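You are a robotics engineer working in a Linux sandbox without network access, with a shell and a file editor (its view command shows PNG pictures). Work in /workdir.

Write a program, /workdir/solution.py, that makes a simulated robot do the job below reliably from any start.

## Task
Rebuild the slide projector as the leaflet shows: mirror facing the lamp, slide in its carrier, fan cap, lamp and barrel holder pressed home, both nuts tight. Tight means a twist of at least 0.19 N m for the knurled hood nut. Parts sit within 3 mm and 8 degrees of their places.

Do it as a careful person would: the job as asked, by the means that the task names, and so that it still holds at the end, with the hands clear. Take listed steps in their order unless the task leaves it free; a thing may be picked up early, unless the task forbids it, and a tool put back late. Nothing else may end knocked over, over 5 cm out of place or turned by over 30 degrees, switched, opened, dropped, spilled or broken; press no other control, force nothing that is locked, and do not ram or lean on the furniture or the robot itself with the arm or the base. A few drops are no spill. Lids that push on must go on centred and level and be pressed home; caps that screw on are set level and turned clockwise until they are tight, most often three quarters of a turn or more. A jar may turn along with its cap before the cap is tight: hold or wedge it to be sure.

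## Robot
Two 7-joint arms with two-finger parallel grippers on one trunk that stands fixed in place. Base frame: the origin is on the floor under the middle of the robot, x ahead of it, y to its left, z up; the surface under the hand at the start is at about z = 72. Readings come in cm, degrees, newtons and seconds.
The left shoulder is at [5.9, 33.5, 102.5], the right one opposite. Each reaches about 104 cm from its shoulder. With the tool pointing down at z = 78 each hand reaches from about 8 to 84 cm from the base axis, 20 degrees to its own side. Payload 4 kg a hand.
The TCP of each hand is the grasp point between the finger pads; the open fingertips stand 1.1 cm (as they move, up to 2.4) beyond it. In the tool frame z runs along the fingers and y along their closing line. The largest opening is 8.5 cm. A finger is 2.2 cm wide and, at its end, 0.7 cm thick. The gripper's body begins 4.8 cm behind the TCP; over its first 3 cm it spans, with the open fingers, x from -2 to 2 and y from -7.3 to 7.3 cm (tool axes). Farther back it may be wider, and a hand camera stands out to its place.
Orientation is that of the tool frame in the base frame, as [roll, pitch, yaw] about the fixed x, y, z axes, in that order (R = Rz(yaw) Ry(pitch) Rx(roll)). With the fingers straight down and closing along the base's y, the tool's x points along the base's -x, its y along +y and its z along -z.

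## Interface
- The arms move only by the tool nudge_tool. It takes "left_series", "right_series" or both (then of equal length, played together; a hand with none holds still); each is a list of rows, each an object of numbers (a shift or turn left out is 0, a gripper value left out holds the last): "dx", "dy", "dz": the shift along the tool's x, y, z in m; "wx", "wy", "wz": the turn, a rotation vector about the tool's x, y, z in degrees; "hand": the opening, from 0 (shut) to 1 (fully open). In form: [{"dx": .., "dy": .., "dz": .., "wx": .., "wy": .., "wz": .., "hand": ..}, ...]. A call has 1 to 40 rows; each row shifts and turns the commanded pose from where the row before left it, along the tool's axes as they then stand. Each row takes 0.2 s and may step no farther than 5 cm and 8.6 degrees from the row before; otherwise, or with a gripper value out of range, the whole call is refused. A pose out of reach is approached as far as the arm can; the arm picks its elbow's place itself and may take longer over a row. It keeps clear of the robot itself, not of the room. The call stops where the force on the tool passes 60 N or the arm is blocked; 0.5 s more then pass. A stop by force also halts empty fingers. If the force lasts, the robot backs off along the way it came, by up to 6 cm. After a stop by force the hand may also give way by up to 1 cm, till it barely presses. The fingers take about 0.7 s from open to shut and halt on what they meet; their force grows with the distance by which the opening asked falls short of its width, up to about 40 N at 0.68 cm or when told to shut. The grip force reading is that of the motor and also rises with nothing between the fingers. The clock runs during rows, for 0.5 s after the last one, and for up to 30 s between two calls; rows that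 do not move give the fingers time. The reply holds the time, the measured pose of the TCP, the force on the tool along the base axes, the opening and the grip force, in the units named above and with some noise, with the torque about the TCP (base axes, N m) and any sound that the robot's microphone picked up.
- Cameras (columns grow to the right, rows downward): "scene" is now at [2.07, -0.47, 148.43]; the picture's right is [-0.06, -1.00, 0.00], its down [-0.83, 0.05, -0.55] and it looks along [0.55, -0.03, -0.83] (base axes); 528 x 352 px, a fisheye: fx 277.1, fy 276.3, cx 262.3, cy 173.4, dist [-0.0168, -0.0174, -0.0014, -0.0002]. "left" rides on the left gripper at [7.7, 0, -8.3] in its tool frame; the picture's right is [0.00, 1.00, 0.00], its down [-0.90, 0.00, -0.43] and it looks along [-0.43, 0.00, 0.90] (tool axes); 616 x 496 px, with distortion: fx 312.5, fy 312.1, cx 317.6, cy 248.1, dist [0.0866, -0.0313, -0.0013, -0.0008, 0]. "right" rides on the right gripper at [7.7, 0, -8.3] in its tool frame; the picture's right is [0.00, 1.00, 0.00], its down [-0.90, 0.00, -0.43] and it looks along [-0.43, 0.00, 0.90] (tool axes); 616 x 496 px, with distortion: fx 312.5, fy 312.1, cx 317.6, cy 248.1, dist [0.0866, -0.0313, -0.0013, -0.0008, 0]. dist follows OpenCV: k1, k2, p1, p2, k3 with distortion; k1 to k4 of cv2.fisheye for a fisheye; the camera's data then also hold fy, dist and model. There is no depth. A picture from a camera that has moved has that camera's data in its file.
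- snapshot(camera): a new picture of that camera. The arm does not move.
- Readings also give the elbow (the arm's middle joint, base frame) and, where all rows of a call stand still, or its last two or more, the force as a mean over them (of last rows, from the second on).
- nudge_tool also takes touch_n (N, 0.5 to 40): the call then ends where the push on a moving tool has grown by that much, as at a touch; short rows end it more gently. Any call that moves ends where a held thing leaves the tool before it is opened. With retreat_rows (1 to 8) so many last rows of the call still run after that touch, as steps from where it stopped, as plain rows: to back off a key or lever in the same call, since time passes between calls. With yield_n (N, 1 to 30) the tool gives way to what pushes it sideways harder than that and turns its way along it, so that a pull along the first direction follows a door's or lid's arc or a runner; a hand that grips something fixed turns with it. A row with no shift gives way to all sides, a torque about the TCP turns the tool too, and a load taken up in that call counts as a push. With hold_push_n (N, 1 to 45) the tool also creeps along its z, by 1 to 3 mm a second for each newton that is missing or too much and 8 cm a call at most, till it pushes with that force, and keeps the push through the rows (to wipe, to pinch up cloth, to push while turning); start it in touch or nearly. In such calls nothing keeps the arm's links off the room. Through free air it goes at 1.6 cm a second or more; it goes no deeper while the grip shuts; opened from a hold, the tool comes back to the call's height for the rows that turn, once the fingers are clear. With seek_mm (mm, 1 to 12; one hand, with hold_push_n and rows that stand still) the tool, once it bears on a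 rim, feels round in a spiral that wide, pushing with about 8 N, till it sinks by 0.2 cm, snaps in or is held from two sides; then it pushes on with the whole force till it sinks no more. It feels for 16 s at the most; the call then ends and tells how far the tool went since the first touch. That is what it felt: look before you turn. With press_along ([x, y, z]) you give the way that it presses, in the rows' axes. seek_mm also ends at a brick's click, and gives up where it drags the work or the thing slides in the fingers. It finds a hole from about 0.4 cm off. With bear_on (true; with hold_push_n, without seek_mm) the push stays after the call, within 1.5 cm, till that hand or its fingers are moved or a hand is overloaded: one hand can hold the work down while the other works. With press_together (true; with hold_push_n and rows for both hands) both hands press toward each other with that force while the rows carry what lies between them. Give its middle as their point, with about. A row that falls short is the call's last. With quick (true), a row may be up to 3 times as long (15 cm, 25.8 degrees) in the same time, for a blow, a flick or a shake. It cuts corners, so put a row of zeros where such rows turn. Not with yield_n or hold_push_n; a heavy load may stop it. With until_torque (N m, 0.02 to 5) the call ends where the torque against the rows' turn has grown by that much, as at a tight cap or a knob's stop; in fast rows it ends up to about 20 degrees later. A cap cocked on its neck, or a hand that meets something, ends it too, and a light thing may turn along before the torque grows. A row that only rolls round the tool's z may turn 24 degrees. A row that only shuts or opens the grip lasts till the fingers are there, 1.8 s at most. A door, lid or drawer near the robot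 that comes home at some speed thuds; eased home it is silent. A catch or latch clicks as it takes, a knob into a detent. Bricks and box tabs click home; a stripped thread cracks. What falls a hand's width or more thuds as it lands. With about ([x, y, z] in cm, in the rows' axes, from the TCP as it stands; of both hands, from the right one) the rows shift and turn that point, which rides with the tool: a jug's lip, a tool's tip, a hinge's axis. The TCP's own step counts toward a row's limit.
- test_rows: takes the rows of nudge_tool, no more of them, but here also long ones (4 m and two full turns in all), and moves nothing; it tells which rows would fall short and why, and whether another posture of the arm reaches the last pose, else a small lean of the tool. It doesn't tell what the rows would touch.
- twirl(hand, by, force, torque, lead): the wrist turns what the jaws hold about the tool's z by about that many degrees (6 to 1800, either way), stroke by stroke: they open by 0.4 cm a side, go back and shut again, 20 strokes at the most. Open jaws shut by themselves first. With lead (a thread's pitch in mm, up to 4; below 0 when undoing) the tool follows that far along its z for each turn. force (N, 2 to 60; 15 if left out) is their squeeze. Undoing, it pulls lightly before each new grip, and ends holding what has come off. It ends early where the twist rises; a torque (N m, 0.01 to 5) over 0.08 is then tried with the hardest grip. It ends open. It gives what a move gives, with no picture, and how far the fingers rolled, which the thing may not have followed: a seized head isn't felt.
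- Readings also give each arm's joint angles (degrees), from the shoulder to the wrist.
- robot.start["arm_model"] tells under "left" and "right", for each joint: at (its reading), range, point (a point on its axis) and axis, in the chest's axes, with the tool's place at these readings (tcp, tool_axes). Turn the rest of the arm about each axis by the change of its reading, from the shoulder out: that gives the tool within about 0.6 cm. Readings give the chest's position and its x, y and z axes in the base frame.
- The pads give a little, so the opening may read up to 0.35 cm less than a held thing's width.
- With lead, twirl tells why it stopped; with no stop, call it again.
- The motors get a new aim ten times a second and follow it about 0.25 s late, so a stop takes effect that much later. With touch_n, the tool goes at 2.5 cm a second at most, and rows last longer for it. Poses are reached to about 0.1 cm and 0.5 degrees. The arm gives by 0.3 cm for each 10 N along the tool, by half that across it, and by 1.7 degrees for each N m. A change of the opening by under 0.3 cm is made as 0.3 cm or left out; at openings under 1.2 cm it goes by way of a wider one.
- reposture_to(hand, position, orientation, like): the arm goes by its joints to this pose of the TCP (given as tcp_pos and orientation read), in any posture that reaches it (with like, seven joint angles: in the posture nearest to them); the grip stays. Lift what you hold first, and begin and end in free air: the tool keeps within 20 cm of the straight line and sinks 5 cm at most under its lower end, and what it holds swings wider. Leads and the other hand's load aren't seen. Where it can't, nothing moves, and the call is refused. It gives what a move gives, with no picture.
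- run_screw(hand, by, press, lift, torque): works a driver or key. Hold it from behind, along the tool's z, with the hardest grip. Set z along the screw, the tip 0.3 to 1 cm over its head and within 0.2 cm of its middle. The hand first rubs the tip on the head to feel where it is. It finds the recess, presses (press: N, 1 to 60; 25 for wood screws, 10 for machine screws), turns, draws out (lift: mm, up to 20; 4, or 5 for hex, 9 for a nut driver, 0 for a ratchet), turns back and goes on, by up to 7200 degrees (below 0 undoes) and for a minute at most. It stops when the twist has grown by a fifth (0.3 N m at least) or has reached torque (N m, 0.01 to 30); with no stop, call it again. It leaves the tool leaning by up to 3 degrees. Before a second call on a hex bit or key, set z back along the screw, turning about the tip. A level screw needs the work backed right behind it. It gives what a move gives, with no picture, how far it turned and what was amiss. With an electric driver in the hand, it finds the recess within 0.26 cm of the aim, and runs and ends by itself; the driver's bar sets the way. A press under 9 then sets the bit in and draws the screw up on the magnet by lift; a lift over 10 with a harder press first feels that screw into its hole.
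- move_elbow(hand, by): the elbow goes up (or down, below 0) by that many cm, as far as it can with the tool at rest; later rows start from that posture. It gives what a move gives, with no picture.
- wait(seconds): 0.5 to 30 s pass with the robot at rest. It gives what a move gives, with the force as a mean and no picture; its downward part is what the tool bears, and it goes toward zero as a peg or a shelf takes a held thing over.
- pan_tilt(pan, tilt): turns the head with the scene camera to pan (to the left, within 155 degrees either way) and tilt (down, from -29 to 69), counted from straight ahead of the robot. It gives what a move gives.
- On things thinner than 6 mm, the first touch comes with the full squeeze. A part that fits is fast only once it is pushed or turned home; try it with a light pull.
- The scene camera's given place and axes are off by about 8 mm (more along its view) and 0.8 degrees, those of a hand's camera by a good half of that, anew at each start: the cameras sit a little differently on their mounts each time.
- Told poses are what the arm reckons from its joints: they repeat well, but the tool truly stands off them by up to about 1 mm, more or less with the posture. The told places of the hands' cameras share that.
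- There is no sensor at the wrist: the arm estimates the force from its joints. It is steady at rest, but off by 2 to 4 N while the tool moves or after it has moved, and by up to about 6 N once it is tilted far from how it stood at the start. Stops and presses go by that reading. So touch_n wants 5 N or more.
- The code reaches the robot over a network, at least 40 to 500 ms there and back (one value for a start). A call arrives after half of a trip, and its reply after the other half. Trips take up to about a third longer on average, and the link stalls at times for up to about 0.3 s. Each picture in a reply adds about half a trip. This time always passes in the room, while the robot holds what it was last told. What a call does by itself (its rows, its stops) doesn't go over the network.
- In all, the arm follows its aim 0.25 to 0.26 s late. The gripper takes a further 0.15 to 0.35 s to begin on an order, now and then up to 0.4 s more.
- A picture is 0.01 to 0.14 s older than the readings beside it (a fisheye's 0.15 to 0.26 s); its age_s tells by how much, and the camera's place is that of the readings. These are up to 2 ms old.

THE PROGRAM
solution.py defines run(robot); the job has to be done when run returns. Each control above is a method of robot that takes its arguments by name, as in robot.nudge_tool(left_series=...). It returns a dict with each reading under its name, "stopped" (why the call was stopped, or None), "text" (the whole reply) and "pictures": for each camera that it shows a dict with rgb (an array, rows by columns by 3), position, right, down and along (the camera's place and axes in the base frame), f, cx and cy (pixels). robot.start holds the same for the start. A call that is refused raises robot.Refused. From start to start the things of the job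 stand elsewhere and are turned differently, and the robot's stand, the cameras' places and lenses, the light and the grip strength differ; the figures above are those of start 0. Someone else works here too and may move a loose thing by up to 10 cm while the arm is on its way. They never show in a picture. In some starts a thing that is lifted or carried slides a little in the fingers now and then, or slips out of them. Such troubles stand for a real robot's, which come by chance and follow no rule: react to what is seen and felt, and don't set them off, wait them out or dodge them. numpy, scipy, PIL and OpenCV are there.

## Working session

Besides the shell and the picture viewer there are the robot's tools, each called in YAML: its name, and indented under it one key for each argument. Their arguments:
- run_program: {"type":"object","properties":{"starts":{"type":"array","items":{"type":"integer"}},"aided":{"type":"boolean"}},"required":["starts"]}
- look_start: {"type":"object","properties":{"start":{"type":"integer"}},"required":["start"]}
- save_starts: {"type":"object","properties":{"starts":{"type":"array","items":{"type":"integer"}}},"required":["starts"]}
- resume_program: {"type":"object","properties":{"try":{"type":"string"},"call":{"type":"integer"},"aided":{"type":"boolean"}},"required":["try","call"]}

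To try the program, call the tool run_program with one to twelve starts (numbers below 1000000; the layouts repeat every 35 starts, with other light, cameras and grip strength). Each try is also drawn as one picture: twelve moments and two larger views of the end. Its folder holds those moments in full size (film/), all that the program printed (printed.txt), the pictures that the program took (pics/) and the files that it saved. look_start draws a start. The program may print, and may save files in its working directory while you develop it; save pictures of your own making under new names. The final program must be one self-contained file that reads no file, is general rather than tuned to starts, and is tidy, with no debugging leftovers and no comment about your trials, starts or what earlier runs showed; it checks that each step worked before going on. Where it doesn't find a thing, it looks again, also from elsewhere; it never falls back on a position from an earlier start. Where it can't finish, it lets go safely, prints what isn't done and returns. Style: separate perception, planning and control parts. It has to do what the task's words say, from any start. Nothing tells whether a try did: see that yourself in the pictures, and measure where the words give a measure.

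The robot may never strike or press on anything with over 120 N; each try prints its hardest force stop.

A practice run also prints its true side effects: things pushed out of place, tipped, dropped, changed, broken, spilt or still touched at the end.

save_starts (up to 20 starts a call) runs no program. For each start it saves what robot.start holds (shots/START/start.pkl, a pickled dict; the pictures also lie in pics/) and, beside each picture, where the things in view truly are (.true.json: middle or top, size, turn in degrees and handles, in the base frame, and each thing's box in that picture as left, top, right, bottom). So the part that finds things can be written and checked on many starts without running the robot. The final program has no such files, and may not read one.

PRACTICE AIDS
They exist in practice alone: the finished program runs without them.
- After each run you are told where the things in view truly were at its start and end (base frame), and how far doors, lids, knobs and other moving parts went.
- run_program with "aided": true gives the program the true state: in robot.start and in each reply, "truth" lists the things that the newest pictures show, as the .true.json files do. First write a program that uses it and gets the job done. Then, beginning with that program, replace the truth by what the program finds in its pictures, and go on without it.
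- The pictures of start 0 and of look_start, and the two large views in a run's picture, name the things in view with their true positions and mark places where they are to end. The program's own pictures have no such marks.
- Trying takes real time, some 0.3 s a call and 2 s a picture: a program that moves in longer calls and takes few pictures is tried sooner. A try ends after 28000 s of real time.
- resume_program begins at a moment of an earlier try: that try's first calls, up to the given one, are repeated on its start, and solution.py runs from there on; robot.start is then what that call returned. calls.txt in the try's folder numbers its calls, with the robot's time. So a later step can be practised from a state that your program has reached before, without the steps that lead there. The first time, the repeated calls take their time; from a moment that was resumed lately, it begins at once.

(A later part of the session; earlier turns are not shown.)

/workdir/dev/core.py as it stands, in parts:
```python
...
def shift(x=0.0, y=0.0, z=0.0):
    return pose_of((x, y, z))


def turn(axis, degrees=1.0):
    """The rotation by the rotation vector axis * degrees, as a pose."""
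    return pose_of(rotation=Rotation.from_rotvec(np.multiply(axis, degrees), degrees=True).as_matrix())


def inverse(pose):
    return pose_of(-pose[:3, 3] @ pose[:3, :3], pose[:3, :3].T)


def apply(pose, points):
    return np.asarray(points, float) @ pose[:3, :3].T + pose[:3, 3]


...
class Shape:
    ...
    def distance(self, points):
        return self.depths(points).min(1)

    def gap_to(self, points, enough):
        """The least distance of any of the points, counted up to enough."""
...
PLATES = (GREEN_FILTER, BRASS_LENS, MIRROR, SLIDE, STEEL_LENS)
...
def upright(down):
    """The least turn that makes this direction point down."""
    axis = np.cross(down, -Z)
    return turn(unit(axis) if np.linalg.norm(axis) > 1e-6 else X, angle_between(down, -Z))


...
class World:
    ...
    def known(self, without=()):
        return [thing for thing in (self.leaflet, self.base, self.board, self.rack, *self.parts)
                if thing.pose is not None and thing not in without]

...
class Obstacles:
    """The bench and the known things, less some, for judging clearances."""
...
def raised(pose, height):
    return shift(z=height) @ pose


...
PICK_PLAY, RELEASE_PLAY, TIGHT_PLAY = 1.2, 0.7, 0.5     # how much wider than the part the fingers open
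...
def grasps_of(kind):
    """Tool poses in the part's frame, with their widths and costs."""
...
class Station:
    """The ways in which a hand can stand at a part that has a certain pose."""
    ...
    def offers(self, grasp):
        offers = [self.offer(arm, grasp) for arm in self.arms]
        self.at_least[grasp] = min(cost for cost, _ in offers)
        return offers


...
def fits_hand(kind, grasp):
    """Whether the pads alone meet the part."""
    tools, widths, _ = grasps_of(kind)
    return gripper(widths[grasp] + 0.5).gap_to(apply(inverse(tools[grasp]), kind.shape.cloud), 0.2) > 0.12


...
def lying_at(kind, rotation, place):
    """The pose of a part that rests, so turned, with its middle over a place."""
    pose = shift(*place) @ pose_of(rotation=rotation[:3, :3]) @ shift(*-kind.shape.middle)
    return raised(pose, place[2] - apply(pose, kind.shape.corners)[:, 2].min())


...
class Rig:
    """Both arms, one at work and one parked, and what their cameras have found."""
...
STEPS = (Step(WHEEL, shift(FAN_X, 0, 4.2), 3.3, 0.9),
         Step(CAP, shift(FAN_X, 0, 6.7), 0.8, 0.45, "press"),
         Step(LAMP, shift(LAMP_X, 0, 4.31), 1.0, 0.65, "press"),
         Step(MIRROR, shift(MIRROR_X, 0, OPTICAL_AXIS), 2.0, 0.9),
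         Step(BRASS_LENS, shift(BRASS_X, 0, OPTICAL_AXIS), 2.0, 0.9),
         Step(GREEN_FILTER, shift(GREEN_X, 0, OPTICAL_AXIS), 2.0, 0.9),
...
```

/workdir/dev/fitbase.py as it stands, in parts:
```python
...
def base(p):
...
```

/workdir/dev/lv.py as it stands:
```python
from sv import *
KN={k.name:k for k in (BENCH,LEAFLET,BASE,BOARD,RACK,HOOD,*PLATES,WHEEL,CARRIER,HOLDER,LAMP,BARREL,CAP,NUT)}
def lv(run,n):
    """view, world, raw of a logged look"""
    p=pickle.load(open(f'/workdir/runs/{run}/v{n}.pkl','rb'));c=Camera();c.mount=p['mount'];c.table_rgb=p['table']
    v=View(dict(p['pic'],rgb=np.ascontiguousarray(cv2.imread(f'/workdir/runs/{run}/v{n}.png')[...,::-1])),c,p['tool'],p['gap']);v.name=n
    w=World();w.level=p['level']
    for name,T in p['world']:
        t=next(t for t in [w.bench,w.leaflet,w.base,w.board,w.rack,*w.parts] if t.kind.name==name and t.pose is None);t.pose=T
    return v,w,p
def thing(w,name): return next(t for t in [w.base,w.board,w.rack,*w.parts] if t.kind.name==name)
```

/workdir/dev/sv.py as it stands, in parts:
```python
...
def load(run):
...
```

```bash
cd /workdir/dev && cat > mc.py <<'EOF'
"""Random resting poses of dropped parts near fixtures -> dev/mc.pkl"""
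from lv import *
import types
def scene(run,step):
    for f in sorted(glob.glob(f'/workdir/runs/{run}/state*.pkl'),key=lambda f:int(f.split('state')[1][:-4])):
        st=pickle.load(open(f,'rb'))
        if st['step']==step: break
    start=pickle.load(open(glob.glob('/workdir/shots/*/start.pkl')[0],'rb'));start.update(st['start'])
    rig=Rig(types.SimpleNamespace(start=start));w=rig.world;w.level=st['level']
    T=[w.bench,w.leaflet,w.base,w.board,w.rack,*w.parts]
    for t,(p,c) in zip(T,st['things']): t.pose,t.carrier=p,None if c is None else T[c]
    part=[p for p in w.parts if p.kind is STEPS[step].kind and p.carrier is not w.base][0];part.carrier=None
    return rig,part
def gap(w,part,T):
    pts=apply(T,part.kind.shape.cloud)
    return min([pts[:,2].min()-w.level]+[o.kind.shape.gap_to(apply(inverse(o.pose),pts),1) for o in w.known([part])]
      +[part.kind.shape.gap_to(apply(inverse(T)@o.pose,o.kind.shape.cloud),1) for o in (w.base,)])
def supported(w,part,T):
    pts=apply(raised(T,-0.1),part.kind.shape.cloud);c=apply(T,part.kind.shape.middle)
    d=np.min([pts[:,2]-w.level]+[o.kind.shape.distance(apply(inverse(o.pose),pts)) for o in w.known([part]) if np.linalg.norm(o.middle-c)<o.kind.shape.radius+5],0)
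    q=pts[d<-0.02]
    if len(q)<1: return False
    ang=np.radians(np.arange(0,360,20));D=np.c_[np.cos(ang),np.sin(ang)]
    return (((q-c)[:,:2]@D.T).max(0)>-0.15).all()
def drop(w,part,rng):
    k=part.kind
    while True:
        down=k.downs[rng.integers(len(k.downs))] if k not in PLATES else X
        fx=[w.base,w.base,w.base,w.rack if k in PLATES else w.board][rng.integers(4)];h=fx.kind.shape.half_size+4
        xy=apply(fx.pose,np.r_[rng.uniform(-h[:2],h[:2]),0])
        T=raised(lying_at(k,turn(Z,rng.uniform(0,360))@upright(down),np.r_[xy[:2],w.level]),15)
        for _ in range(60):
            g=gap(w,part,T)
            if g<0.02: break
            T=raised(T,-g)
        if not supported(w,part,T): continue
        a=rng.uniform(0,6.28);d=np.array([np.cos(a),np.sin(a),0])
        for _ in range(50):
            T2=shift(*0.1*d)@T
            if gap(w,part,raised(T2,0.12))<0.02: break
            T=T2
        else: continue
        if supported(w,part,T): return T
if __name__=='__main__':
    rng=np.random.default_rng(0);out=[]
    for run in ('030_start148','030_start152','030_start157','029_start141'):
        for step in (0,1,2,4,8,10,11,12,13):
            rig,part=scene(run,step)
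            for _ in range(8): out.append((run,step,drop(rig.world,part,rng)))
        print(run,flush=True)
    pickle.dump(out,open('mc.pkl','wb'))
EOF
cat > mc2.py <<'EOF'
from mc import *
import collections
res=[];cnt=collections.Counter();t0=time.time()
for i,(run,step,T) in enumerate(pickle.load(open('mc.pkl','rb'))):
    rig,part=scene(run,step);part.pose=T;w=rig.world;k=part.kind
    src=Station(rig.arms,k,T,Obstacles(w,[part]),TIGHT_PLAY,room=-0.05);tools,widths,costs=grasps_of(k)
    ok=any(fits_hand(k,g) and min(c for c,_ in src.offers(g))<np.inf for g in (costs+src.at_least).argsort() if np.isfinite(src.at_least[g]))
    cnt[k.name,ok]+=1;res.append(ok)
    if not ok: print(i,k.name,apply(inverse(w.base.pose)@T,k.shape.middle).round(1),'down',(-T[2,:3]).round(1),'%.0fs'%(time.time()-t0),flush=True)
print(sorted(cnt.items()));pickle.dump(res,open('mc2.pkl','wb'))
EOF
ls ../shots | head -3; time python3 mc.py && timeout 400 python3 mc2.py
```

```text
0
1
10
030_start148
030_start152
030_start157
029_start141
8 fan cap [-10.5   6.6   0.8] down [ 1. -0. -0.] 11s
14 fan cap [-12.6  -1.9   3.6] down [-0. -0.  1.] 50s
24 brass-framed lens [-8.9 -8.3  0.3] down [ 1. -0. -0.] 54s
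26 brass-framed lens [2.3 8.5 0.3] down [ 1. -0. -0.] 55s
28 brass-framed lens [ 7.3 -8.6  0.3] down [ 1. -0. -0.] 57s
29 brass-framed lens [-17.9   4.1   0.3] down [ 1. -0. -0.] 58s
31 brass-framed lens [ 2.7 -8.2  0.3] down [ 1. -0. -0.] 59s
33 hood nut [17.8 25.5  1.2] down [ 1. -0. -0.] 64s
39 hood nut [-16.2  -4.2   1. ] down [ 0.8 -0.  -0.7] 71s
48 slide [ 0.6 -8.7  0.1] down [ 1. -0. -0.] 74s
49 slide [-17.9   2.5   0.2] down [ 1. -0. -0.] 75s
50 slide [-25.    4.6   0.2] down [ 1. -0. -0.] 76s
85 fan cap [-2.5 -2.3  3.8] down [ 1. -0. -0.] 123s
97 brass-framed lens [-7.6 -8.4  0.3] down [ 1. -0. -0.] 131s
100 brass-framed lens [1.6 8.6 0.3] down [ 1. -0. -0.] 132s
103 brass-framed lens [ 0.8 -8.5  0.3] down [ 1. -0. -0.] 133s
105 hood nut [-2.4 -6.9  1. ] down [ 0.8 -0.  -0.7] 139s
127 slide [-29.7   6.6   0.2] down [ 1. -0. -0.] 143s
152 fan cap [-4.5 -2.4  3.8] down [ 1. -0. -0.] 179s
155 fan cap [22.8 -7.2  0.8] down [ 1. -0. -0.] 187s
169 brass-framed lens [-15.7  -7.7   0.3] down [ 1. -0. -0.] 197s
193 slide [-1.4 -8.3  0.1] down [ 1. -0. -0.] 204s
195 slide [-32.7  -8.8   0.1] down [ 1. -0. -0.] 206s
243 brass-framed lens [ 0.7 -8.7  0.3] down [ 1. -0. -0.] 223s
244 brass-framed lens [ 3.7 -8.2  0.3] down [ 1. -0. -0.] 224s
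246 brass-framed lens [-39.   -1.1   0.3] down [ 1. -0. -0.] 225s
255 hood nut [-9.4  6.7  1.2] down [ 1. -0. -0.] 238s
265 slide [-10.4  -8.6   0.2] down [ 1. -0. -0.] 240s
266 slide [-35.9  -5.9   0.2] down [ 1. -0. -0.] 241s
268 slide [-17.4   2.6   0.2] down [ 1. -0. -0.] 242s
269 slide [-38.3  -4.2   0.2] down [ 1. -0. -0.] 243s
[(('barrel holder', True), 32), (('brass-framed lens', False), 12), (('brass-framed lens', True), 20), (('fan cap', False), 5), (('fan cap', True), 27), (('fan wheel', True), 32), (('hood nut', False), 4), (('hood nut', True), 28), (('lamp', True), 32), (('lens barrel', True), 32), (('slide', False), 10), (('slide', True), 22), (('slide carrier', True), 32)]
real	2m52.063s
user	4m47.769s
sys	0m1.022s
```

```bash
cd /workdir && ls src dev | head -100 && wc -l src/*.py && cat dev/build.sh
```

```text
dev:
ba0.py
base.pkl
base2.pkl
base3.pkl
build.sh
cam.py
core.py
core_023.py
core_027.py
cs.pkl
cs.py
cs2.py
dbg.py
dimfit.py
drops.py
e.py
e1.py
e2.py
e3.py
e4.py
e5.py
ed.py
fitbase.py
fitbase3.py
fitboard.py
fitfing.py
fitparts.py
fitparts2.py
fitparts3.py
fp.py
gt.pkl
gt.py
ins.py
lg.sh
lib0.py
ls.py
lv.py
m.png
m1.png
mc.pkl
mc.py
mc2.pkl
mc2.py
mont.py
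nb.py
o1.txt
o2.txt
ortho.py
r.png
rackM.pkl
resume.txt
slides.pkl
src_021
src_022
src_023
src_024
src_026
src_027
src_028
src_029
st.sh
sv.py
t.py
t1.py
t10.py
t11.py
t12.py
t13.py
t14.py
t15.py
t16.py
t17.py
t18.py
t2.py
t3.py
t4.py
t5.py
t6.py
t7.py
t8.py
t9.py
tab.py
tab.txt
tp.py
ts.py
x1.py

src:
00_head.py
10_geometry.py
20_shapes.py
30_edges.py
35_colours.py
40_search.py
45_world.py
50_kinematics.py
55_ways.py
60_grasps.py
70_arm.py
    23 src/00_head.py
   211 src/10_geometry.py
   257 src/20_shapes.py
   242 src/30_edges.py
   111 src/35_colours.py
   300 src/40_search.py
    53 src/45_world.py
    83 src/50_kinematics.py
   125 src/55_ways.py
   211 src/60_grasps.py
   104 src/70_arm.py
   162 src/75_rig.py
   202 src/80_hands.py
   121 src/90_job.py
  2205 total
#!/bin/bash
# build.sh [extra files] -> solution.py ; always also dev/core.py (importable)
cd /workdir; cat src/*.py > dev/core.py; cat dev/core.py "$@" > solution.py
```

```bash
cd /workdir && cat src/80_hands.py src/90_job.py
```

```text
# ======================================================================================
# Control: picking, seating, pressing and screwing
# ======================================================================================

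TOUCH, STUCK = 7, 14        # the forces at which a descent and a lift end
EASE = 14                   # the push that eases a part into its guides
SNAP, HOME = 25, 33         # the pushes that take a part home, in the fingers and then under the fingertips
TIGHT, SAFE = 0.28, 0.45    # the twists (N m) to which a nut is run down and then made sure of


def come_down(arm, pose, gently):
    """Sink to a pose, slowly for the last cm that are given; tells if nothing was in the way."""
    if arm.pose[2, 3] > pose[2, 3] + gently + 0.3:
        arm.straight(raised(pose, gently), step=1.5, touch_n=12)
        if arm.stopped:
            return False
    arm.straight(pose, step=0.25, touch_n=TOUCH)
    return not arm.stopped


def rise(arm, height):
    arm.straight(raised(arm.aim, height), step=1.5)


def push_down(arm, force):
    arm.rows([{}] * 12, None, hold_push_n=force, press_along=(-arm.pose[2, :3]).tolist())


def check_grip(arm):
    if not arm.holding:
        raise Setback(f"the {arm.load.kind.name} is not in the fingers")


def grasp(rig, part, transfer):
    """Come down over the part, after a last look, and shut the fingers on it."""
    arm, world, tool_in_part = rig.use(transfer.arm), rig.world, inverse(transfer.hold)
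    rig.travel(arm, raised(transfer.start @ tool_in_part, HOVER))
    fit = refine(part, transfer.start, [arm.look()], world, (0.3, 0.3, 0.08, 1, 1, 3))
    if fit.support < 0.4 or apart(fit.pose, transfer.start)[0] > 0.6:
        raise Setback(f"the {part.kind.name} is no longer where it was")
    tool = settled(part.kind, fit.pose) @ tool_in_part
    arm.set_gap(transfer.width + transfer.play)
    if not come_down(arm, tool, 1.2) and arm.pose[2, 3] > tool[2, 3] + 0.25:
        raise Setback(f"the fingers met something above the {part.kind.name}")
    arm.set_gap(0)
    arm.load, arm.hold, arm.width = part, transfer.hold, transfer.width
    part.pose, part.carrier, part.fast = None, None, False
    check_grip(arm)


def lift(arm, world):
    """Raise the held part clear of its place; one that is stuck is left there."""
    start, name = arm.aim, arm.load.kind.name
    arm.straight(raised(start, headroom(arm, world, start)), step=1.5, touch_n=STUCK)
    if arm.stopped and arm.holding and arm.pose[2, 3] < start[2, 3] + 2:
        come_down(arm, start, 2)
        let_go(arm)
        raise Setback(f"the {name} is stuck")
    watch_load(arm, world)


def headroom(arm, world, tool):
    """How far above this pose the hand and its load are well clear of everything."""
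    obstacles, body = Obstacles(world), arm.body
    return next((h for h in np.arange(4, 14, 0.5) if obstacles.clearance(body, raised(tool, h), 2.5) >= 2.5), 14)


def watch_load(arm, world):
    """Look at the held part and note how it sits in the fingers now."""
    view = arm.look()
    check_grip(arm)
    fit = fit_in_hand(arm.load, arm.hold, view, world)
    if fit.support > 0.35:
        arm.hold = fit.pose
    return view


def sight_base(arm, world, views):
    """Fit the base in the views of the very arm that is about to work on it."""
    for view in views:
        view.load = [(arm.load.kind.shape, view.tool @ arm.hold, 0.05)]
    if not follow(world.base, views, world, 0.08):
        raise Setback("the base is no longer where it was")


def let_go(arm):
    part, arm.load = arm.load, None
    part.pose = arm.pose @ arm.hold
    arm.set_gap(max(arm.width + RELEASE_PLAY, arm.gap))
    rise(arm, HOVER)


def set_down(rig, arm, goal):
    """Put the held part on the table."""
    rig.travel(arm, raised(goal @ inverse(arm.hold), 4))
    watch_load(arm, rig.world)
    come_down(arm, raised(goal @ inverse(arm.hold), -0.3), 1.1)
    let_go(arm)


def put_aside(rig, part, transfer):
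    grasp(rig, part, transfer)
    lift(transfer.arm, rig.world)
    set_down(rig, transfer.arm, transfer.goal)


def make_room(rig, part):
    """Put aside a loose part that crowds this one or, failing that, the part itself."""
    for thing in (*rig.world.neighbours(part, 2.5), part):
        if thing is not part:
            rig.locate(thing)
        transfer = plan_aside(rig.arms, rig.world, thing, cramped=thing is part)
        if transfer is not None:
            return put_aside(rig, thing, transfer)
    raise Setback(f"there is no way to take hold of the {part.kind.name}")


def insert(rig, arm, goal, step):
    """Lower the held part into its seat; where it catches on a rim, lift it and aim a little to one side."""
    world, part = rig.world, arm.load
    seat = inverse(world.base.pose) @ goal

    def seated_tool(offset=np.zeros(6)):
        return offset_by(world.base.pose @ seat, offset) @ inverse(arm.hold)

    def is_in(tool, slack):
        miss = arm.pose[:3, 3] - tool[:3, 3]
        return miss[2] < slack and np.linalg.norm(miss[:2]) < 0.4

    rig.travel(arm, raised(seated_tool(), max(headroom(arm, world, seated_tool()), step.depth + 4)))
    views = [watch_load(arm, world)]
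    sight_base(arm, world, views)
    if not arm.straight(raised(seated_tool(), step.depth + 1.2), step=1.5, touch_n=12) and arm.stopped:
        raise Setback(f"the {part.kind.name} met something above its seat")
    sight_base(arm, world, views + [watch_load(arm, world)])
    offsets, trial = trial_offsets(part.kind, arm.pose), 0
    for _ in offsets:
        tool = seated_tool(offsets[trial])
        arm.straight(raised(tool, step.depth + 0.6))
        come_down(arm, raised(tool, -0.3), step.depth + 1)
        if step.finish is not None or not is_in(tool, 0.3):
            push_down(arm, EASE)
        if is_in(tool, step.slack):
            if step.finish == "press":
                arm.straight(raised(arm.aim, tool[2, 3] - 0.4 - arm.aim[2, 3]), step=0.1, touch_n=SNAP)
            return
        rise(arm, tool[2, 3] + step.depth + 0.8 - arm.aim[2, 3])
        hold = arm.hold
        watch_load(arm, world)
        trial = 0 if apart(hold, arm.hold)[0] > 0.2 else trial + 1
    raise Setback(f"the {part.kind.name} does not go in")


def tighten(arm):
    """Run the held nut down and then turn it a little farther; tells whether it came tight."""
    for _ in range(4):
        arm.call("twirl", None, hand=arm.side, by=1080, force=15, torque=TIGHT, lead=1.0)
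        if arm.stopped:
            break
    if not any(sign in (arm.stopped or "") for sign in ("twist", "too hard")):
        return False
    arm.call("twirl", None, hand=arm.side, by=60, force=15, torque=SAFE, lead=1.0)
    return True


def clear_hand(rig, arm):
    """After a setback, put a held part aside, or note where a lost one may lie, and lift the hand."""
    world, part = rig.world, arm.load
    world.balked.append(arm.pose)
    if part is not None and not arm.holding:
        pose = arm.pose @ arm.hold
        below = np.r_[apply(pose, part.kind.shape.middle)[:2], world.level]
        part.pose, arm.load = lying_at(part.kind, pose, below), None
        arm.set_gap(arm.width + RELEASE_PLAY)
    rise(arm, headroom(arm, world, arm.aim))
    if arm.load is not None:
        try:
            set_down(rig, arm, plan_rest(arm, world))
        except Setback:
            if arm.holding:
                come_down(arm, raised(arm.aim, world.level - apply(arm.aim, arm.body.corners)[:, 2].min()), 3)
            let_go(arm)


def press_home(rig, part, goal):
    """Press on the part's top with the shut fingertips; tells whether that top then is where it belongs."""
    arm, world = rig.arm_for(part.middle), rig.world
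    top = apply(goal, (0, 0, part.kind.shape.corners[:, 2].max()))
    obstacles = Obstacles(world, [part])
    poses = np.array([shift(*top) @ turn(Z, yaw) @ turn(X, 180) @ shift(z=-fingertip(0)) for yaw in range(0, 360, 15)])
    tool = handiest(arm, poses, 0, lambda pose: obstacles.clearance(gripper(0), pose, 0.2) >= 0.2)
    if tool is None:
        raise Setback(f"there is no room to press on the {part.kind.name}")
    arm.set_gap(0)
    rig.travel(arm, raised(tool, 4))
    if not come_down(arm, raised(tool, -0.6), 1.8):
        push_down(arm, HOME)
    proud = arm.pose[2, 3] - tool[2, 3]
    rise(arm, HOVER + 2)
    return abs(proud) < 0.22


# ======================================================================================
# The job
# ======================================================================================

@dataclass(frozen=True, eq=False)
class Step:
    kind: Kind
    seat: np.ndarray        # the part's pose in the frame of the base
    depth: float            # how far above its seat it meets its guides
    slack: float            # how far above its seat it may stop before it is let go
    finish: str = None      # "press" or "screw"


STEPS = (Step(WHEEL, shift(FAN_X, 0, 4.2), 3.3, 0.9),
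         Step(CAP, shift(FAN_X, 0, 6.7), 0.8, 0.45, "press"),
         Step(LAMP, shift(LAMP_X, 0, 4.31), 1.0, 0.65, "press"),
         Step(MIRROR, shift(MIRROR_X, 0, OPTICAL_AXIS), 2.0, 0.9),
         Step(BRASS_LENS, shift(BRASS_X, 0, OPTICAL_AXIS), 2.0, 0.9),
         Step(GREEN_FILTER, shift(GREEN_X, 0, OPTICAL_AXIS), 2.0, 0.9),
         Step(STEEL_LENS, shift(STEEL_X, 0, OPTICAL_AXIS), 2.0, 0.9),
         Step(HOOD, shift(-4.28, 0, DECK), 7.6, 0.45),
         Step(NUT, shift(POST_X, POST_Y, 10.85), 1.0, 0.88, "screw"),
         Step(NUT, shift(POST_X, -POST_Y, 10.85), 1.0, 0.88, "screw"),
         Step(CARRIER, shift(CARRIER_X, 0, DECK), 2.2, 0.9),
         Step(SLIDE, shift(CARRIER_X, 0, OPTICAL_AXIS), 3.8, 0.9),
         Step(BARREL, shift(8.62, 0, OPTICAL_AXIS) @ turn(Y, 90), 1.3, 0.25),
         Step(HOLDER, shift(CRADLE_X, 0, 4.99), 1.2, 0.75, "press"))
MOST_MOVES, MOST_SETBACKS = 22, 10      # for one step


def misfit(part, goal):
    """The shift and the angle by which a part is off its goal."""
    if part.kind.folds > 2:
        angle = angle_between(part.pose[:3, 2], goal[:3, 2])
    else:
        angle = min(apart(part.pose @ alike, goal)[1] for alike in part.kind.alike)
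    return part.middle - apply(goal, part.kind.shape.middle), angle


def make_fast(rig, arm, part, goal, step):
    """Let go of a part that is in its seat, having screwed it tight first or pressing it home afterwards."""
    part.carrier = rig.world.base
    if step.finish == "screw":
        part.fast = tighten(arm)
    if arm is not None:
        arm.straight(arm.pose)
        let_go(arm)
    part.pose = goal
    if step.finish == "press":
        part.fast = press_home(rig, part, goal)


def advance(rig, part, step):
    """Look at the part and do the next thing it needs; tells whether it needs nothing more."""
    world = rig.world
    if world.base.doubted:
        rig.relocate(world.base)
    rig.locate(part)
    goal = world.base.pose @ step.seat
    offset, angle = misfit(part, goal)
    in_line = np.linalg.norm(offset[:2]) < (0.6 if part.fast else 0.3)
    if in_line and abs(offset[2]) < 0.3 and angle < (12 if part.fast else 7) and (part.fast or step.finish is None):
        part.pose, part.carrier = goal, world.base
        return True
    begun = step.finish is not None and in_line and offset[2] < step.slack + 0.1 and angle < 12
    if begun and step.finish == "press":
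        make_fast(rig, None, part, goal, step)
        return False
    if begun:
        part.pose = raised(goal, offset[2])
    transfer, final = plan_transfer(rig.arms, world, part, goal, step.finish == "screw")
    if transfer is None:
        make_room(rig, part)
    elif not final:
        put_aside(rig, part, transfer)
    else:
        grasp(rig, part, transfer)
        if not begun:
            lift(transfer.arm, world)
            insert(rig, transfer.arm, transfer.goal, step)
        make_fast(rig, transfer.arm, part, transfer.goal, step)
    return False


def persist(rig, attempt):
    """Repeat the attempt, clearing the hands after each setback, till it tells that it is done."""
    setbacks = 0
    for _ in range(MOST_MOVES):
        try:
            if attempt():
                return True
        except Setback as setback:
            print(f"Setback: {setback}.")
            for arm in rig.arms:
                if not arm.parked:
                    clear_hand(rig, arm)
            setbacks += 1
            if setbacks == MOST_SETBACKS:
                break
    return False


def run(robot):
    """Get the bearings, take the steps in their order and clear the hands."""
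    rig, steps = Rig(robot), list(STEPS)
    parts = list(rig.world.parts)
    try:
        going = persist(rig, rig.get_bearings)
        while going and steps:
            part = next(part for part in parts if part.kind is steps[0].kind)
            going = persist(rig, lambda: advance(rig, part, steps[0]))
            if going:
                parts.remove(part)
                steps.pop(0)
        for arm in rig.arms:
            rig.park(arm)
    except Setback as setback:
        print(f"Stopped: {setback}.")
    print("Not done: " + ", ".join(step.kind.name for step in steps) + "." if steps else "The projector is rebuilt.")
```

```bash
cd /workdir && cat src/55_ways.py src/60_grasps.py src/70_arm.py
```

```text
# ======================================================================================
# Planning: clearances, ways and viewpoints
# ======================================================================================

SMALL_MOVE = 35         # joint travel up to which the tool goes in a straight line


class Obstacles:
    """The bench and the known things, less some, for judging clearances."""

    def __init__(self, world, without=()):
        self.level, self.bench, self.balked = world.level, world.bench.pose, world.balked
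        clouds = [apply(thing.pose, thing.kind.shape.cloud) for thing in world.known(without)]
        if self.bench is not None:
            clouds.append(apply(self.bench, BENCH.shape.outline[0]))
        self.points = np.vstack(clouds + [np.zeros((1, 3))])

    def clearance(self, shape, pose, enough, floor_bonus=0.0):
        """The gap between a posed shape and all else, counted up to enough."""
        corners = apply(pose, shape.corners)
        least = min(enough, corners[:, 2].min() - self.level + floor_bonus)
        if self.bench is not None:
            least = min(least, BENCH.shape.distance(apply(inverse(self.bench), corners)).min())
        near = self.points[self.points[:, 2] > corners[:, 2].min() - enough]
        return min(least, shape.gap_to(apply(inverse(pose), near), enough))


def between(start, end, shares):
    offset = offset_between(start, end)
    return [offset_by(start, offset * share) for share in shares]


def raised(pose, height):
    return shift(z=height) @ pose


def leg_clearance(kinematics, obstacles, body, start, end, enough):
    """The least clearance on the way between two (pose, joints) stops."""
    if abs(end[1] - start[1]).max() <= SMALL_MOVE:
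        distance, angle = apart(start[0], end[0])
        poses = between(start[0], end[0], np.linspace(0, 1, 2 + int(distance / 1.5 + angle / 8)))
    else:
        poses = kinematics.forward(np.linspace(start[1], end[1], 2 + int(abs(end[1] - start[1]).max() / 3)))
    least = enough
    for pose in poses:
        least = min(least, obstacles.clearance(body, pose, enough))
        if least < 0:
            break
    return least


def plan_way(kinematics, obstacles, body, start, end):
    """The (pose, joints) stops that take the body to the end, over and round the obstacles."""
    def aloft(stop, z, inward):
        """A stop at that height and nearer the shoulder, as a list: empty if needless, None if out of reach."""
        back = unit((kinematics.points[1] - stop[0][:3, 3]) * (1, 1, 0)) * inward
        pose = shift(*back[:2], z - stop[0][2, 3]) @ stop[0]
        joints, costs = kinematics.solve(pose)
        if apart(pose, stop[0])[0] < 0.5:
            return []
        return [(pose, joints[0])] if np.isfinite(costs[0]) else [None]

    wanted = 2.5
    at_ends = [obstacles.clearance(body, stop[0], wanted) - 0.15 for stop in (start, end)]
    top = max(start[0][2, 3], end[0][2, 3])
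    detours = (aloft(start, top + up, first) + aloft(end, top + up, second)
               for up, first, second in sorted(product((0, 4, 8, 13, 19), (0, 6, 14), (0, 6, 14)), key=sum))
    best, best_spare = [end], -np.inf
    for vias in chain([[]], detours):
        if any(via is None for via in vias):
            continue
        stops, spare = [start, *vias, end], 0
        for a, b in zip(stops, stops[1:]):
            needed = wanted - 0.2
            if abs(b[1] - a[1]).max() <= SMALL_MOVE:
                needed = min(1.5, at_ends[0] if a is start else wanted, at_ends[1] if b is end else wanted)
            spare = min(spare, leg_clearance(kinematics, obstacles, body, a, b, wanted) - needed)
            if spare <= best_spare:
                break
        if spare > best_spare:
            best, best_spare = stops[1:], spare
        if spare >= 0:
            break
    return best if best_spare > -1 else None


def viewing_pose(target, distance, heading, dip):
    """The tool's pose for a look at the target along a heading, dipping below level."""
    camera = turn(Z, heading) @ turn(Y, 90 + dip) @ turn(Z, 90) @ shift(z=-distance)
    return shift(*target) @ camera @ inverse(CAMERA_IN_TOOL)


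def handiest(arm, poses, extra_costs, accept):
    """The accepted pose that is cheapest to reach and to stand at, or None."""
    if not len(poses):
        return None
    joints, costs = arm.kinematics.solve(poses)
    costs = costs + extra_costs + abs(joints - arm.joints).max(1) / 120
    return next((poses[k] for k in costs.argsort() if np.isfinite(costs[k]) and accept(poses[k])), None)


def plan_look(arm, world, thing, earlier, distance):
    """A pose for a clear, close look at the thing from another side than the earlier views.

    A plate is looked at from both faces, a lying lamp from both flanks and from the end with the pins.
    """
    obstacles, screens = Obstacles(world), world.screens([thing])
    points = apply(thing.pose, thing.kind.shape.cloud[::len(thing.kind.shape.cloud) // 24])
    side = unit(np.cross(thing.pose[:3, 2], Z)) if thing.kind is LAMP else thing.pose[:3, 0]
    poses, costs = [], []
    for heading, dip, farther in product(range(0, 360, 30), (55, 70, 85, 105), (0, 6)):
        poses.append(viewing_pose(thing.middle, distance + farther, heading, dip))
        eye = apply(poses[-1], CAMERA_IN_TOOL[:3, 3])
        novelty = min([40] + [angle_between(eye - thing.middle, view.eye - thing.middle) for view in earlier])
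        costs.append(((40 - novelty) / 12) ** 2 + ((dip - 65) / 30) ** 2 + farther / 6
                     + 6 * hidden(eye, points, screens).mean())
        if thing.kind in (*PLATES, LAMP):
            facings = [unit(point - thing.middle) @ side for point in (eye, *[view.eye for view in earlier])]
            costs[-1] += 15 * max(0.45 - (-np.sign(facings[-1]) * facings[0] if earlier else abs(facings[0])), 0)
        if thing.kind is LAMP and thing.carrier is None:
            costs[-1] += 25 * max(0.4 + unit(eye - thing.middle) @ thing.pose[:3, 2], 0)
    return handiest(arm, np.array(poses), np.array(costs),
                    lambda pose: obstacles.clearance(gripper(FULL_GAP), pose, 2.5) >= 2.5)


# ======================================================================================
# Planning: grasps and transfers
# ======================================================================================

# Where on the pad a part may be taken: sideways, behind the tip, and the cost of that.
PAD_SPOTS = ((0, 1.1, 0.0), (0, 0.55, 0.4), (0.62, 0.48, 0.9), (-0.62, 0.48, 0.9),
             *[(x, 0.3, MAKESHIFT) for x in (0, 0.62, -0.62)])
PICK_PLAY, RELEASE_PLAY, TIGHT_PLAY = 1.2, 0.7, 0.5     # how much wider than the part the fingers open
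HOVER = 6.0             # the height from which a part is approached
HANDY = 11.0            # transfers that cost more are worth a regrasp


@dataclass
class Transfer:
    """One hand takes a part up and puts it down; hold is the part's pose in the tool's frame."""
    arm: object
    hold: np.ndarray
    width: float
    play: float
    start: np.ndarray
    goal: np.ndarray
    cost: float


@lru_cache(maxsize=None)
def grasps_of(kind):
    """Tool poses in the part's frame, with their widths and costs."""
    tools, widths, costs = [], [], []
    for pinch, flip in product(kind.pinches, (1,) if kind.folds % 2 == 0 else (1, -1)):
        y = flip * np.asarray(pinch.across)
        for z in rotations(y, np.arange(0, 360, 15)) @ (X if y[2] else -Z):
            for (rank, point), (x, depth, cost) in product(enumerate(pinch.points), PAD_SPOTS):
                pads = pose_of(point, np.column_stack([np.cross(y, z), y, z]))
                tools.append(pads @ shift(-x, 0, depth - fingertip(pinch.width)))
                end_on = unit(apply(tools[-1], CAMERA_IN_TOOL[:3, 3]) - kind.shape.middle)[2]
                widths.append(pinch.width)
                costs.append(pinch.cost + cost + 0.3 * rank + 10 * max(end_on - 0.82, 0))
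    return np.array(tools), np.array(widths), np.array(costs)


def leaning_costs(tools, widths, level):
    """The cost of tilting the tool; it may neither point up nor dig its pads into the table."""
    lean = np.degrees(np.arccos(np.clip(-tools[..., 2, 2], -1, 1)))
    corners = (tools[..., 2, 3] + tools[..., 2, 2] * (fingertip(widths) - 0.48) - 0.62 * abs(tools[..., 2, 0])
               - abs(tools[..., 2, 1]) * (widths / 2 + 1) - 0.48)
    costs = lean / 30 + (lean / 60) ** 2 + (lean / 65) ** 6 + (tools[..., 2, 1] / 0.25) ** 2
    return np.where((lean < 76) & (corners > level + 0.05), costs, np.inf)


class Station:
    """The ways in which a hand can stand at a part that has a certain pose."""

    def __init__(self, arms, kind, pose, obstacles, play, coaxial=False, room=0.15):
        tools, self.widths, _ = grasps_of(kind)
        self.arms, self.obstacles, self.play, self.room = arms, obstacles, play, room
        self.poses = pose @ np.array(kind.alike)
        self.tools = self.poses @ tools[:, None]
        self.costs = leaning_costs(self.tools, self.widths[:, None], obstacles.level)
        for balked in obstacles.balked:
            over_it = np.linalg.norm(self.tools[..., :2, 3] - balked[:2, 3], axis=-1) < 1.2
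            self.costs += 4 * (over_it & ((self.tools[..., :3, :3] * balked[:3, :3]).sum((-2, -1)) > 2.85))
        if coaxial:
            self.costs[(tools[:, 2, 2] > -0.999) | tools[:, :2, 3].round(2).any(1)] = np.inf
        self.at_least = self.costs.min(1)       # for each grasp; it grows as more is worked out
        self.crowding, self.offers = lru_cache(maxsize=None)(self.crowding), lru_cache(maxsize=None)(self.offers)

    def tilt_from(self, other):
        """By how much the part has to be tilted to stand as at the other station."""
        return angle_between(self.poses[:, 2, :3], other.poses[0, 2, :3]).min()

    def crowding(self, grasp, member):
        """The cost of the least clearance as the hand comes down or goes up."""
        tool, width, least = self.tools[grasp, member], self.widths[grasp], 0.8
        for gap, height in ((width + self.play, 0), (width, 0), *product([width + self.play], (1.5, 3, 4.5, HOVER))):
            least = self.obstacles.clearance(gripper(gap), raised(tool, height), least, floor_bonus=0.3)
            if least < self.room:
                return np.inf
        return 6 * (0.8 - least) ** 2 + 300 * max(0.15 - least, 0)

    def offer(self, arm, grasp):
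        """The cost of the cheapest of the part's alike poses for this arm and grasp, and that pose."""
        members = np.flatnonzero(np.isfinite(self.costs[grasp]))
        tools = self.tools[grasp, members]
        joints, costs = arm.kinematics.solve(np.vstack([tools, raised(tools, HOVER + 2)]))
        smooth = np.ptp(joints.reshape(2, -1, 7), axis=0).max(1) < 45
        costs = np.where(smooth, self.costs[grasp, members] + costs.reshape(2, -1).max(0), np.inf)
        costs += (np.maximum(-arm.outward * tools[:, 1, 3], 0) / 20) ** 2 + 0.3 * arm.parked
        best = (np.inf, 0)
        for k in costs.argsort():
            if costs[k] < best[0]:
                best = min(best, (costs[k] + self.crowding(grasp, members[k]), members[k]))
        return best[0], self.poses[best[1]]

    def offers(self, grasp):
        offers = [self.offer(arm, grasp) for arm in self.arms]
        self.at_least[grasp] = min(cost for cost, _ in offers)
        return offers


@lru_cache(maxsize=None)
def fits_hand(kind, grasp):
    """Whether the pads alone meet the part."""
    tools, widths, _ = grasps_of(kind)
    return gripper(widths[grasp] + 0.5).gap_to(apply(inverse(tools[grasp]), kind.shape.cloud), 0.2) > 0.12


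def cheapest_transfer(kind, source, target, bound=MAKESHIFT):
    """The handiest way to take the part from one station to another, if one costs under the bound."""
    tools, widths, costs = grasps_of(kind)
    at_least = costs + source.at_least + target.at_least
    best = None
    for grasp in at_least.argsort():
        if at_least[grasp] + 0.3 > bound:
            break
        if not fits_hand(kind, grasp) or min(cost for cost, _ in source.offers(grasp)) == np.inf:
            continue
        for arm, (picking, start), (placing, goal) in zip(source.arms, source.offers(grasp), target.offers(grasp)):
            if costs[grasp] + picking + placing < bound:
                bound = costs[grasp] + picking + placing
                best = Transfer(arm, inverse(tools[grasp]), widths[grasp], source.play, start, goal, bound)
    return best


def free_places(world, without, count):
    """Roomy places on the table that are easy to reach."""
    ground = np.dstack([BENCH_GRID, np.full(BENCH_GRID.shape[:2], world.level + 0.5)])
    to_kits = BENCH.shape.distance(apply(inverse(world.bench.pose), ground.reshape(-1, 3)))
    on_kits = to_kits.reshape(ground.shape[:2]) < 0.2
    free = (relief(world, without) < world.level + 0.1) & ~on_kits & (ground[..., 0] > 28)
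    room = CELL * cv2.distanceTransform(np.uint8(free), cv2.DIST_L2, 5)
    appeal = np.minimum(room, 5 + room / 2) - 0.15 * np.linalg.norm(BENCH_GRID - (52, 0), axis=2) - 20 * (room < 5)
    places = []
    for _ in range(count):
        places.append(np.r_[BENCH_GRID.reshape(-1, 2)[appeal.argmax()], world.level])
        appeal[np.linalg.norm(BENCH_GRID - places[-1][:2], axis=2) < 18] = -np.inf
    return places


def lying_at(kind, rotation, place):
    """The pose of a part that rests, so turned, with its middle over a place."""
    pose = shift(*place) @ pose_of(rotation=rotation[:3, :3]) @ shift(*-kind.shape.middle)
    return raised(pose, place[2] - apply(pose, kind.shape.corners)[:, 2].min())


def resting_poses(part, world):
    """The poses in which the part can be left on a free piece of the table."""
    kind, obstacles = part.kind, Obstacles(world, [part])
    poses = [lying_at(kind, turn(Z, yaw) @ upright(down), place)
             for place, down in product(free_places(world, [part], 2), kind.downs + kind.tips)
             for yaw in ((0,) if kind.folds > 2 and abs(down[2]) > 0.999 else (0, 180, 90, 270, 45, 135, 225, 315))]
    return [pose for pose in poses if obstacles.clearance(kind.shape, pose, 1, floor_bonus=2) >= 1]


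def plan_transfer(arms, world, part, goal, coaxial):
    """The transfer to the goal or, where that is awkward, to a pose on the table that is better to start from.

    Returns the transfer, or None, and whether it ends at the goal.
    """
    kind, obstacles = part.kind, Obstacles(world, [part])
    source = Station(arms, kind, part.pose, obstacles, PICK_PLAY)
    target = Station(arms, kind, goal, obstacles, RELEASE_PLAY, coaxial)
    direct = best = cheapest_transfer(kind, source, target)
    if direct and direct.cost <= HANDY:
        return direct, True
    bound = (direct.cost if direct else MAKESHIFT) - 3
    stopovers = [Station(arms, kind, rest, obstacles, PICK_PLAY) for rest in resting_poses(part, world)]
    for stopover in stopovers:
        second = cheapest_transfer(kind, stopover, target, min(bound, HANDY))
        first = second and cheapest_transfer(kind, source, stopover, min((bound - second.cost) / 0.5, MAKESHIFT))
        if first:
            best, bound = first, second.cost + 0.5 * first.cost - 0.5
            if max(first.cost, second.cost) < HANDY:
                break
    if best is None:
        nearer = [stopover for stopover in stopovers if stopover.tilt_from(target) < source.tilt_from(target) + 10]
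        nearer.sort(key=lambda stopover: round(stopover.tilt_from(target)))
        best = next(filter(None, (cheapest_transfer(kind, source, stopover) for stopover in nearer)), None)
    return best, best is direct


def plan_aside(arms, world, part, cramped):
    """A transfer to a free piece of the table, or None; if cramped, any grasp that barely fits will do."""
    kind, obstacles = part.kind, Obstacles(world, [part])
    play, room, bound = (TIGHT_PLAY, -0.05, 4 * MAKESHIFT) if cramped else (PICK_PLAY, 0.15, MAKESHIFT)
    source = Station(arms, kind, part.pose, obstacles, play, room=room)
    stopovers = [Station(arms, kind, rest, obstacles, PICK_PLAY) for rest in resting_poses(part, world)]
    stopovers.sort(key=lambda stopover: round(stopover.tilt_from(source) / 30))
    return next(filter(None, (cheapest_transfer(kind, source, stopover, bound) for stopover in stopovers)), None)


def trial_offsets(kind, tool):
    """The small shifts and turns by which to aim anew when a part catches on a rim; the likeliest first."""
    along_pads, across_pads = unit(np.cross(tool[:3, 1], Z)), tool[:3, 1] * (1, 1, 0)
    steps = np.array([np.r_[0.13 * along_pads, 0, 0, 0], np.r_[0.13 * across_pads, 0, 0, 0], np.r_[0, 0, 0, 5 * Z]])
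    counts = np.array(list(product((0, 1, -1, 2, -2), (0, 1, -1), (0, 1, -1) if kind is LAMP else (0,))))
    return counts[np.argsort(counts ** 2 @ (1, 1.6, 1.3), kind="stable")[:15]] @ steps


def plan_rest(arm, world):
    """A pose in which the part, as it is held, can be left on the table; failing that, one just over it."""
    kind, obstacles = arm.load.kind, Obstacles(world)
    rests = np.reshape([rest @ alike for rest in resting_poses(arm.load, world) for alike in kind.alike], (-1, 4, 4))
    tools, hand = rests @ inverse(arm.hold), gripper(arm.width + RELEASE_PLAY)
    tool = handiest(arm, tools, leaning_costs(tools, arm.width, world.level),
                    lambda pose: obstacles.clearance(hand, pose, 0.2, floor_bonus=0.3) >= 0.2)
    if tool is None:
        tool = pose_of(free_places(world, [], 1)[0], arm.pose[:3, :3])
        tool = raised(tool, world.level - apply(tool, arm.body.corners)[:, 2].min())
    return tool @ arm.hold


# ======================================================================================
# Control: one arm
# ======================================================================================

class Setback(Exception):
    """Something did not go as planned; the step can be tried afresh."""


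class Arm:
    """Turns poses into the robot's calls and keeps the latest readings."""

    def __init__(self, robot, side):
        self.robot, self.side, self.reply = robot, side, robot.start
        chest = pose_of(robot.start["chest position"], np.transpose(robot.start["chest axes"]))
        self.kinematics = Kinematics(robot.start["arm_model"][side], chest)
        self.outward = np.sign(self.kinematics.points[1, 1])
        self.camera = Camera()
        self.aim = self.pose        # the commanded pose, to which rows add
        self.parked = False
        self.load = None            # the thing in the fingers
        self.hold = None            # its pose in the tool's frame
        self.width = None           # its width between the pads

    def reading(self, name):
        return np.array(self.reply[f"{self.side}_{name}"], float)

    @property
    def pose(self):
        rotation = Rotation.from_euler("xyz", self.reading("orientation"), degrees=True)
        return pose_of(self.reading("tcp_pos"), rotation.as_matrix())

    @property
    def joints(self):
        return self.reading("joint angles")

    @property
    def gap(self):
        return float(self.reading("finger_gap"))

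    @property
    def stopped(self):
        return self.reply.get("stopped")

    @property
    def holding(self):
        return self.load is not None and abs(self.gap - self.width + 0.1) < 0.5

    @property
    def body(self):
        """The hand and what it holds, in the tool's frame."""
        hand = gripper(self.gap)
        return Shape(hand.solids + moved(self.hold, self.load.kind.shape.solids), 1.0) if self.load else hand

    def call(self, control, aim, **arguments):
        """Run a control; the robot drops its commanded pose where it did not get there."""
        try:
            self.reply = getattr(self.robot, control)(**arguments)
        except self.robot.Refused as refusal:
            raise Setback(f"the robot refused a move ({refusal})") from refusal
        arrived = aim is not None and not self.stopped and np.all(np.less(apart(aim, self.pose), (0.35, 1.2)))
        self.aim = aim if arrived else self.pose
        return arrived

    def rows(self, rows, aim, **options):
        return self.call("nudge_tool", aim, **{f"{self.side}_series": rows}, **options)

    def straight(self, pose, step=4.0, **options):
        """Go in a straight line, step cm a row; tells if it arrived."""
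        distance, angle = apart(self.aim, pose)
        count = int(np.clip(np.ceil(max(distance / step, angle / 7)), 1, 40))
        poses = between(self.aim, pose, np.linspace(0, 1, count + 1))
        rows = []
        for before, after in zip(poses, poses[1:]):
            local = inverse(before) @ after
            values = np.r_[local[:3, 3] / 100, rotation_vector(local)].tolist()
            rows.append(dict(zip(("dx", "dy", "dz", "wx", "wy", "wz"), values)))
        return self.rows(rows, pose, **options)

    def go(self, pose, joints):
        """Go to a pose in free air: by a straight line if it is near, else by the joints, at need in two halves."""
        near = abs(joints - self.joints).max() <= SMALL_MOVE
        if near and self.straight(pose):
            return True
        if near and self.stopped:
            return False
        orientation = Rotation.from_matrix(pose[:3, :3]).as_euler("xyz", degrees=True)
        try:
            return self.call("reposture_to", pose, hand=self.side, position=pose[:3, 3].tolist(),
                             orientation=orientation.tolist(), like=joints.tolist())
        except Setback:
            if near:
                return False
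        halfway = (self.joints + joints) / 2
        return self.go(self.kinematics.forward(halfway)[0], halfway) and self.go(pose, joints)

    def set_gap(self, gap):
        self.rows([{"hand": float(np.clip(gap / FULL_GAP, 0, 1))}], self.aim)

    def look(self):
        """A picture from this hand's camera, once the arm has come to rest."""
        self.rows([{}], self.aim)
        return View(self.robot.snapshot(camera=self.side)["pictures"][self.side], self.camera, self.pose, self.gap)
```

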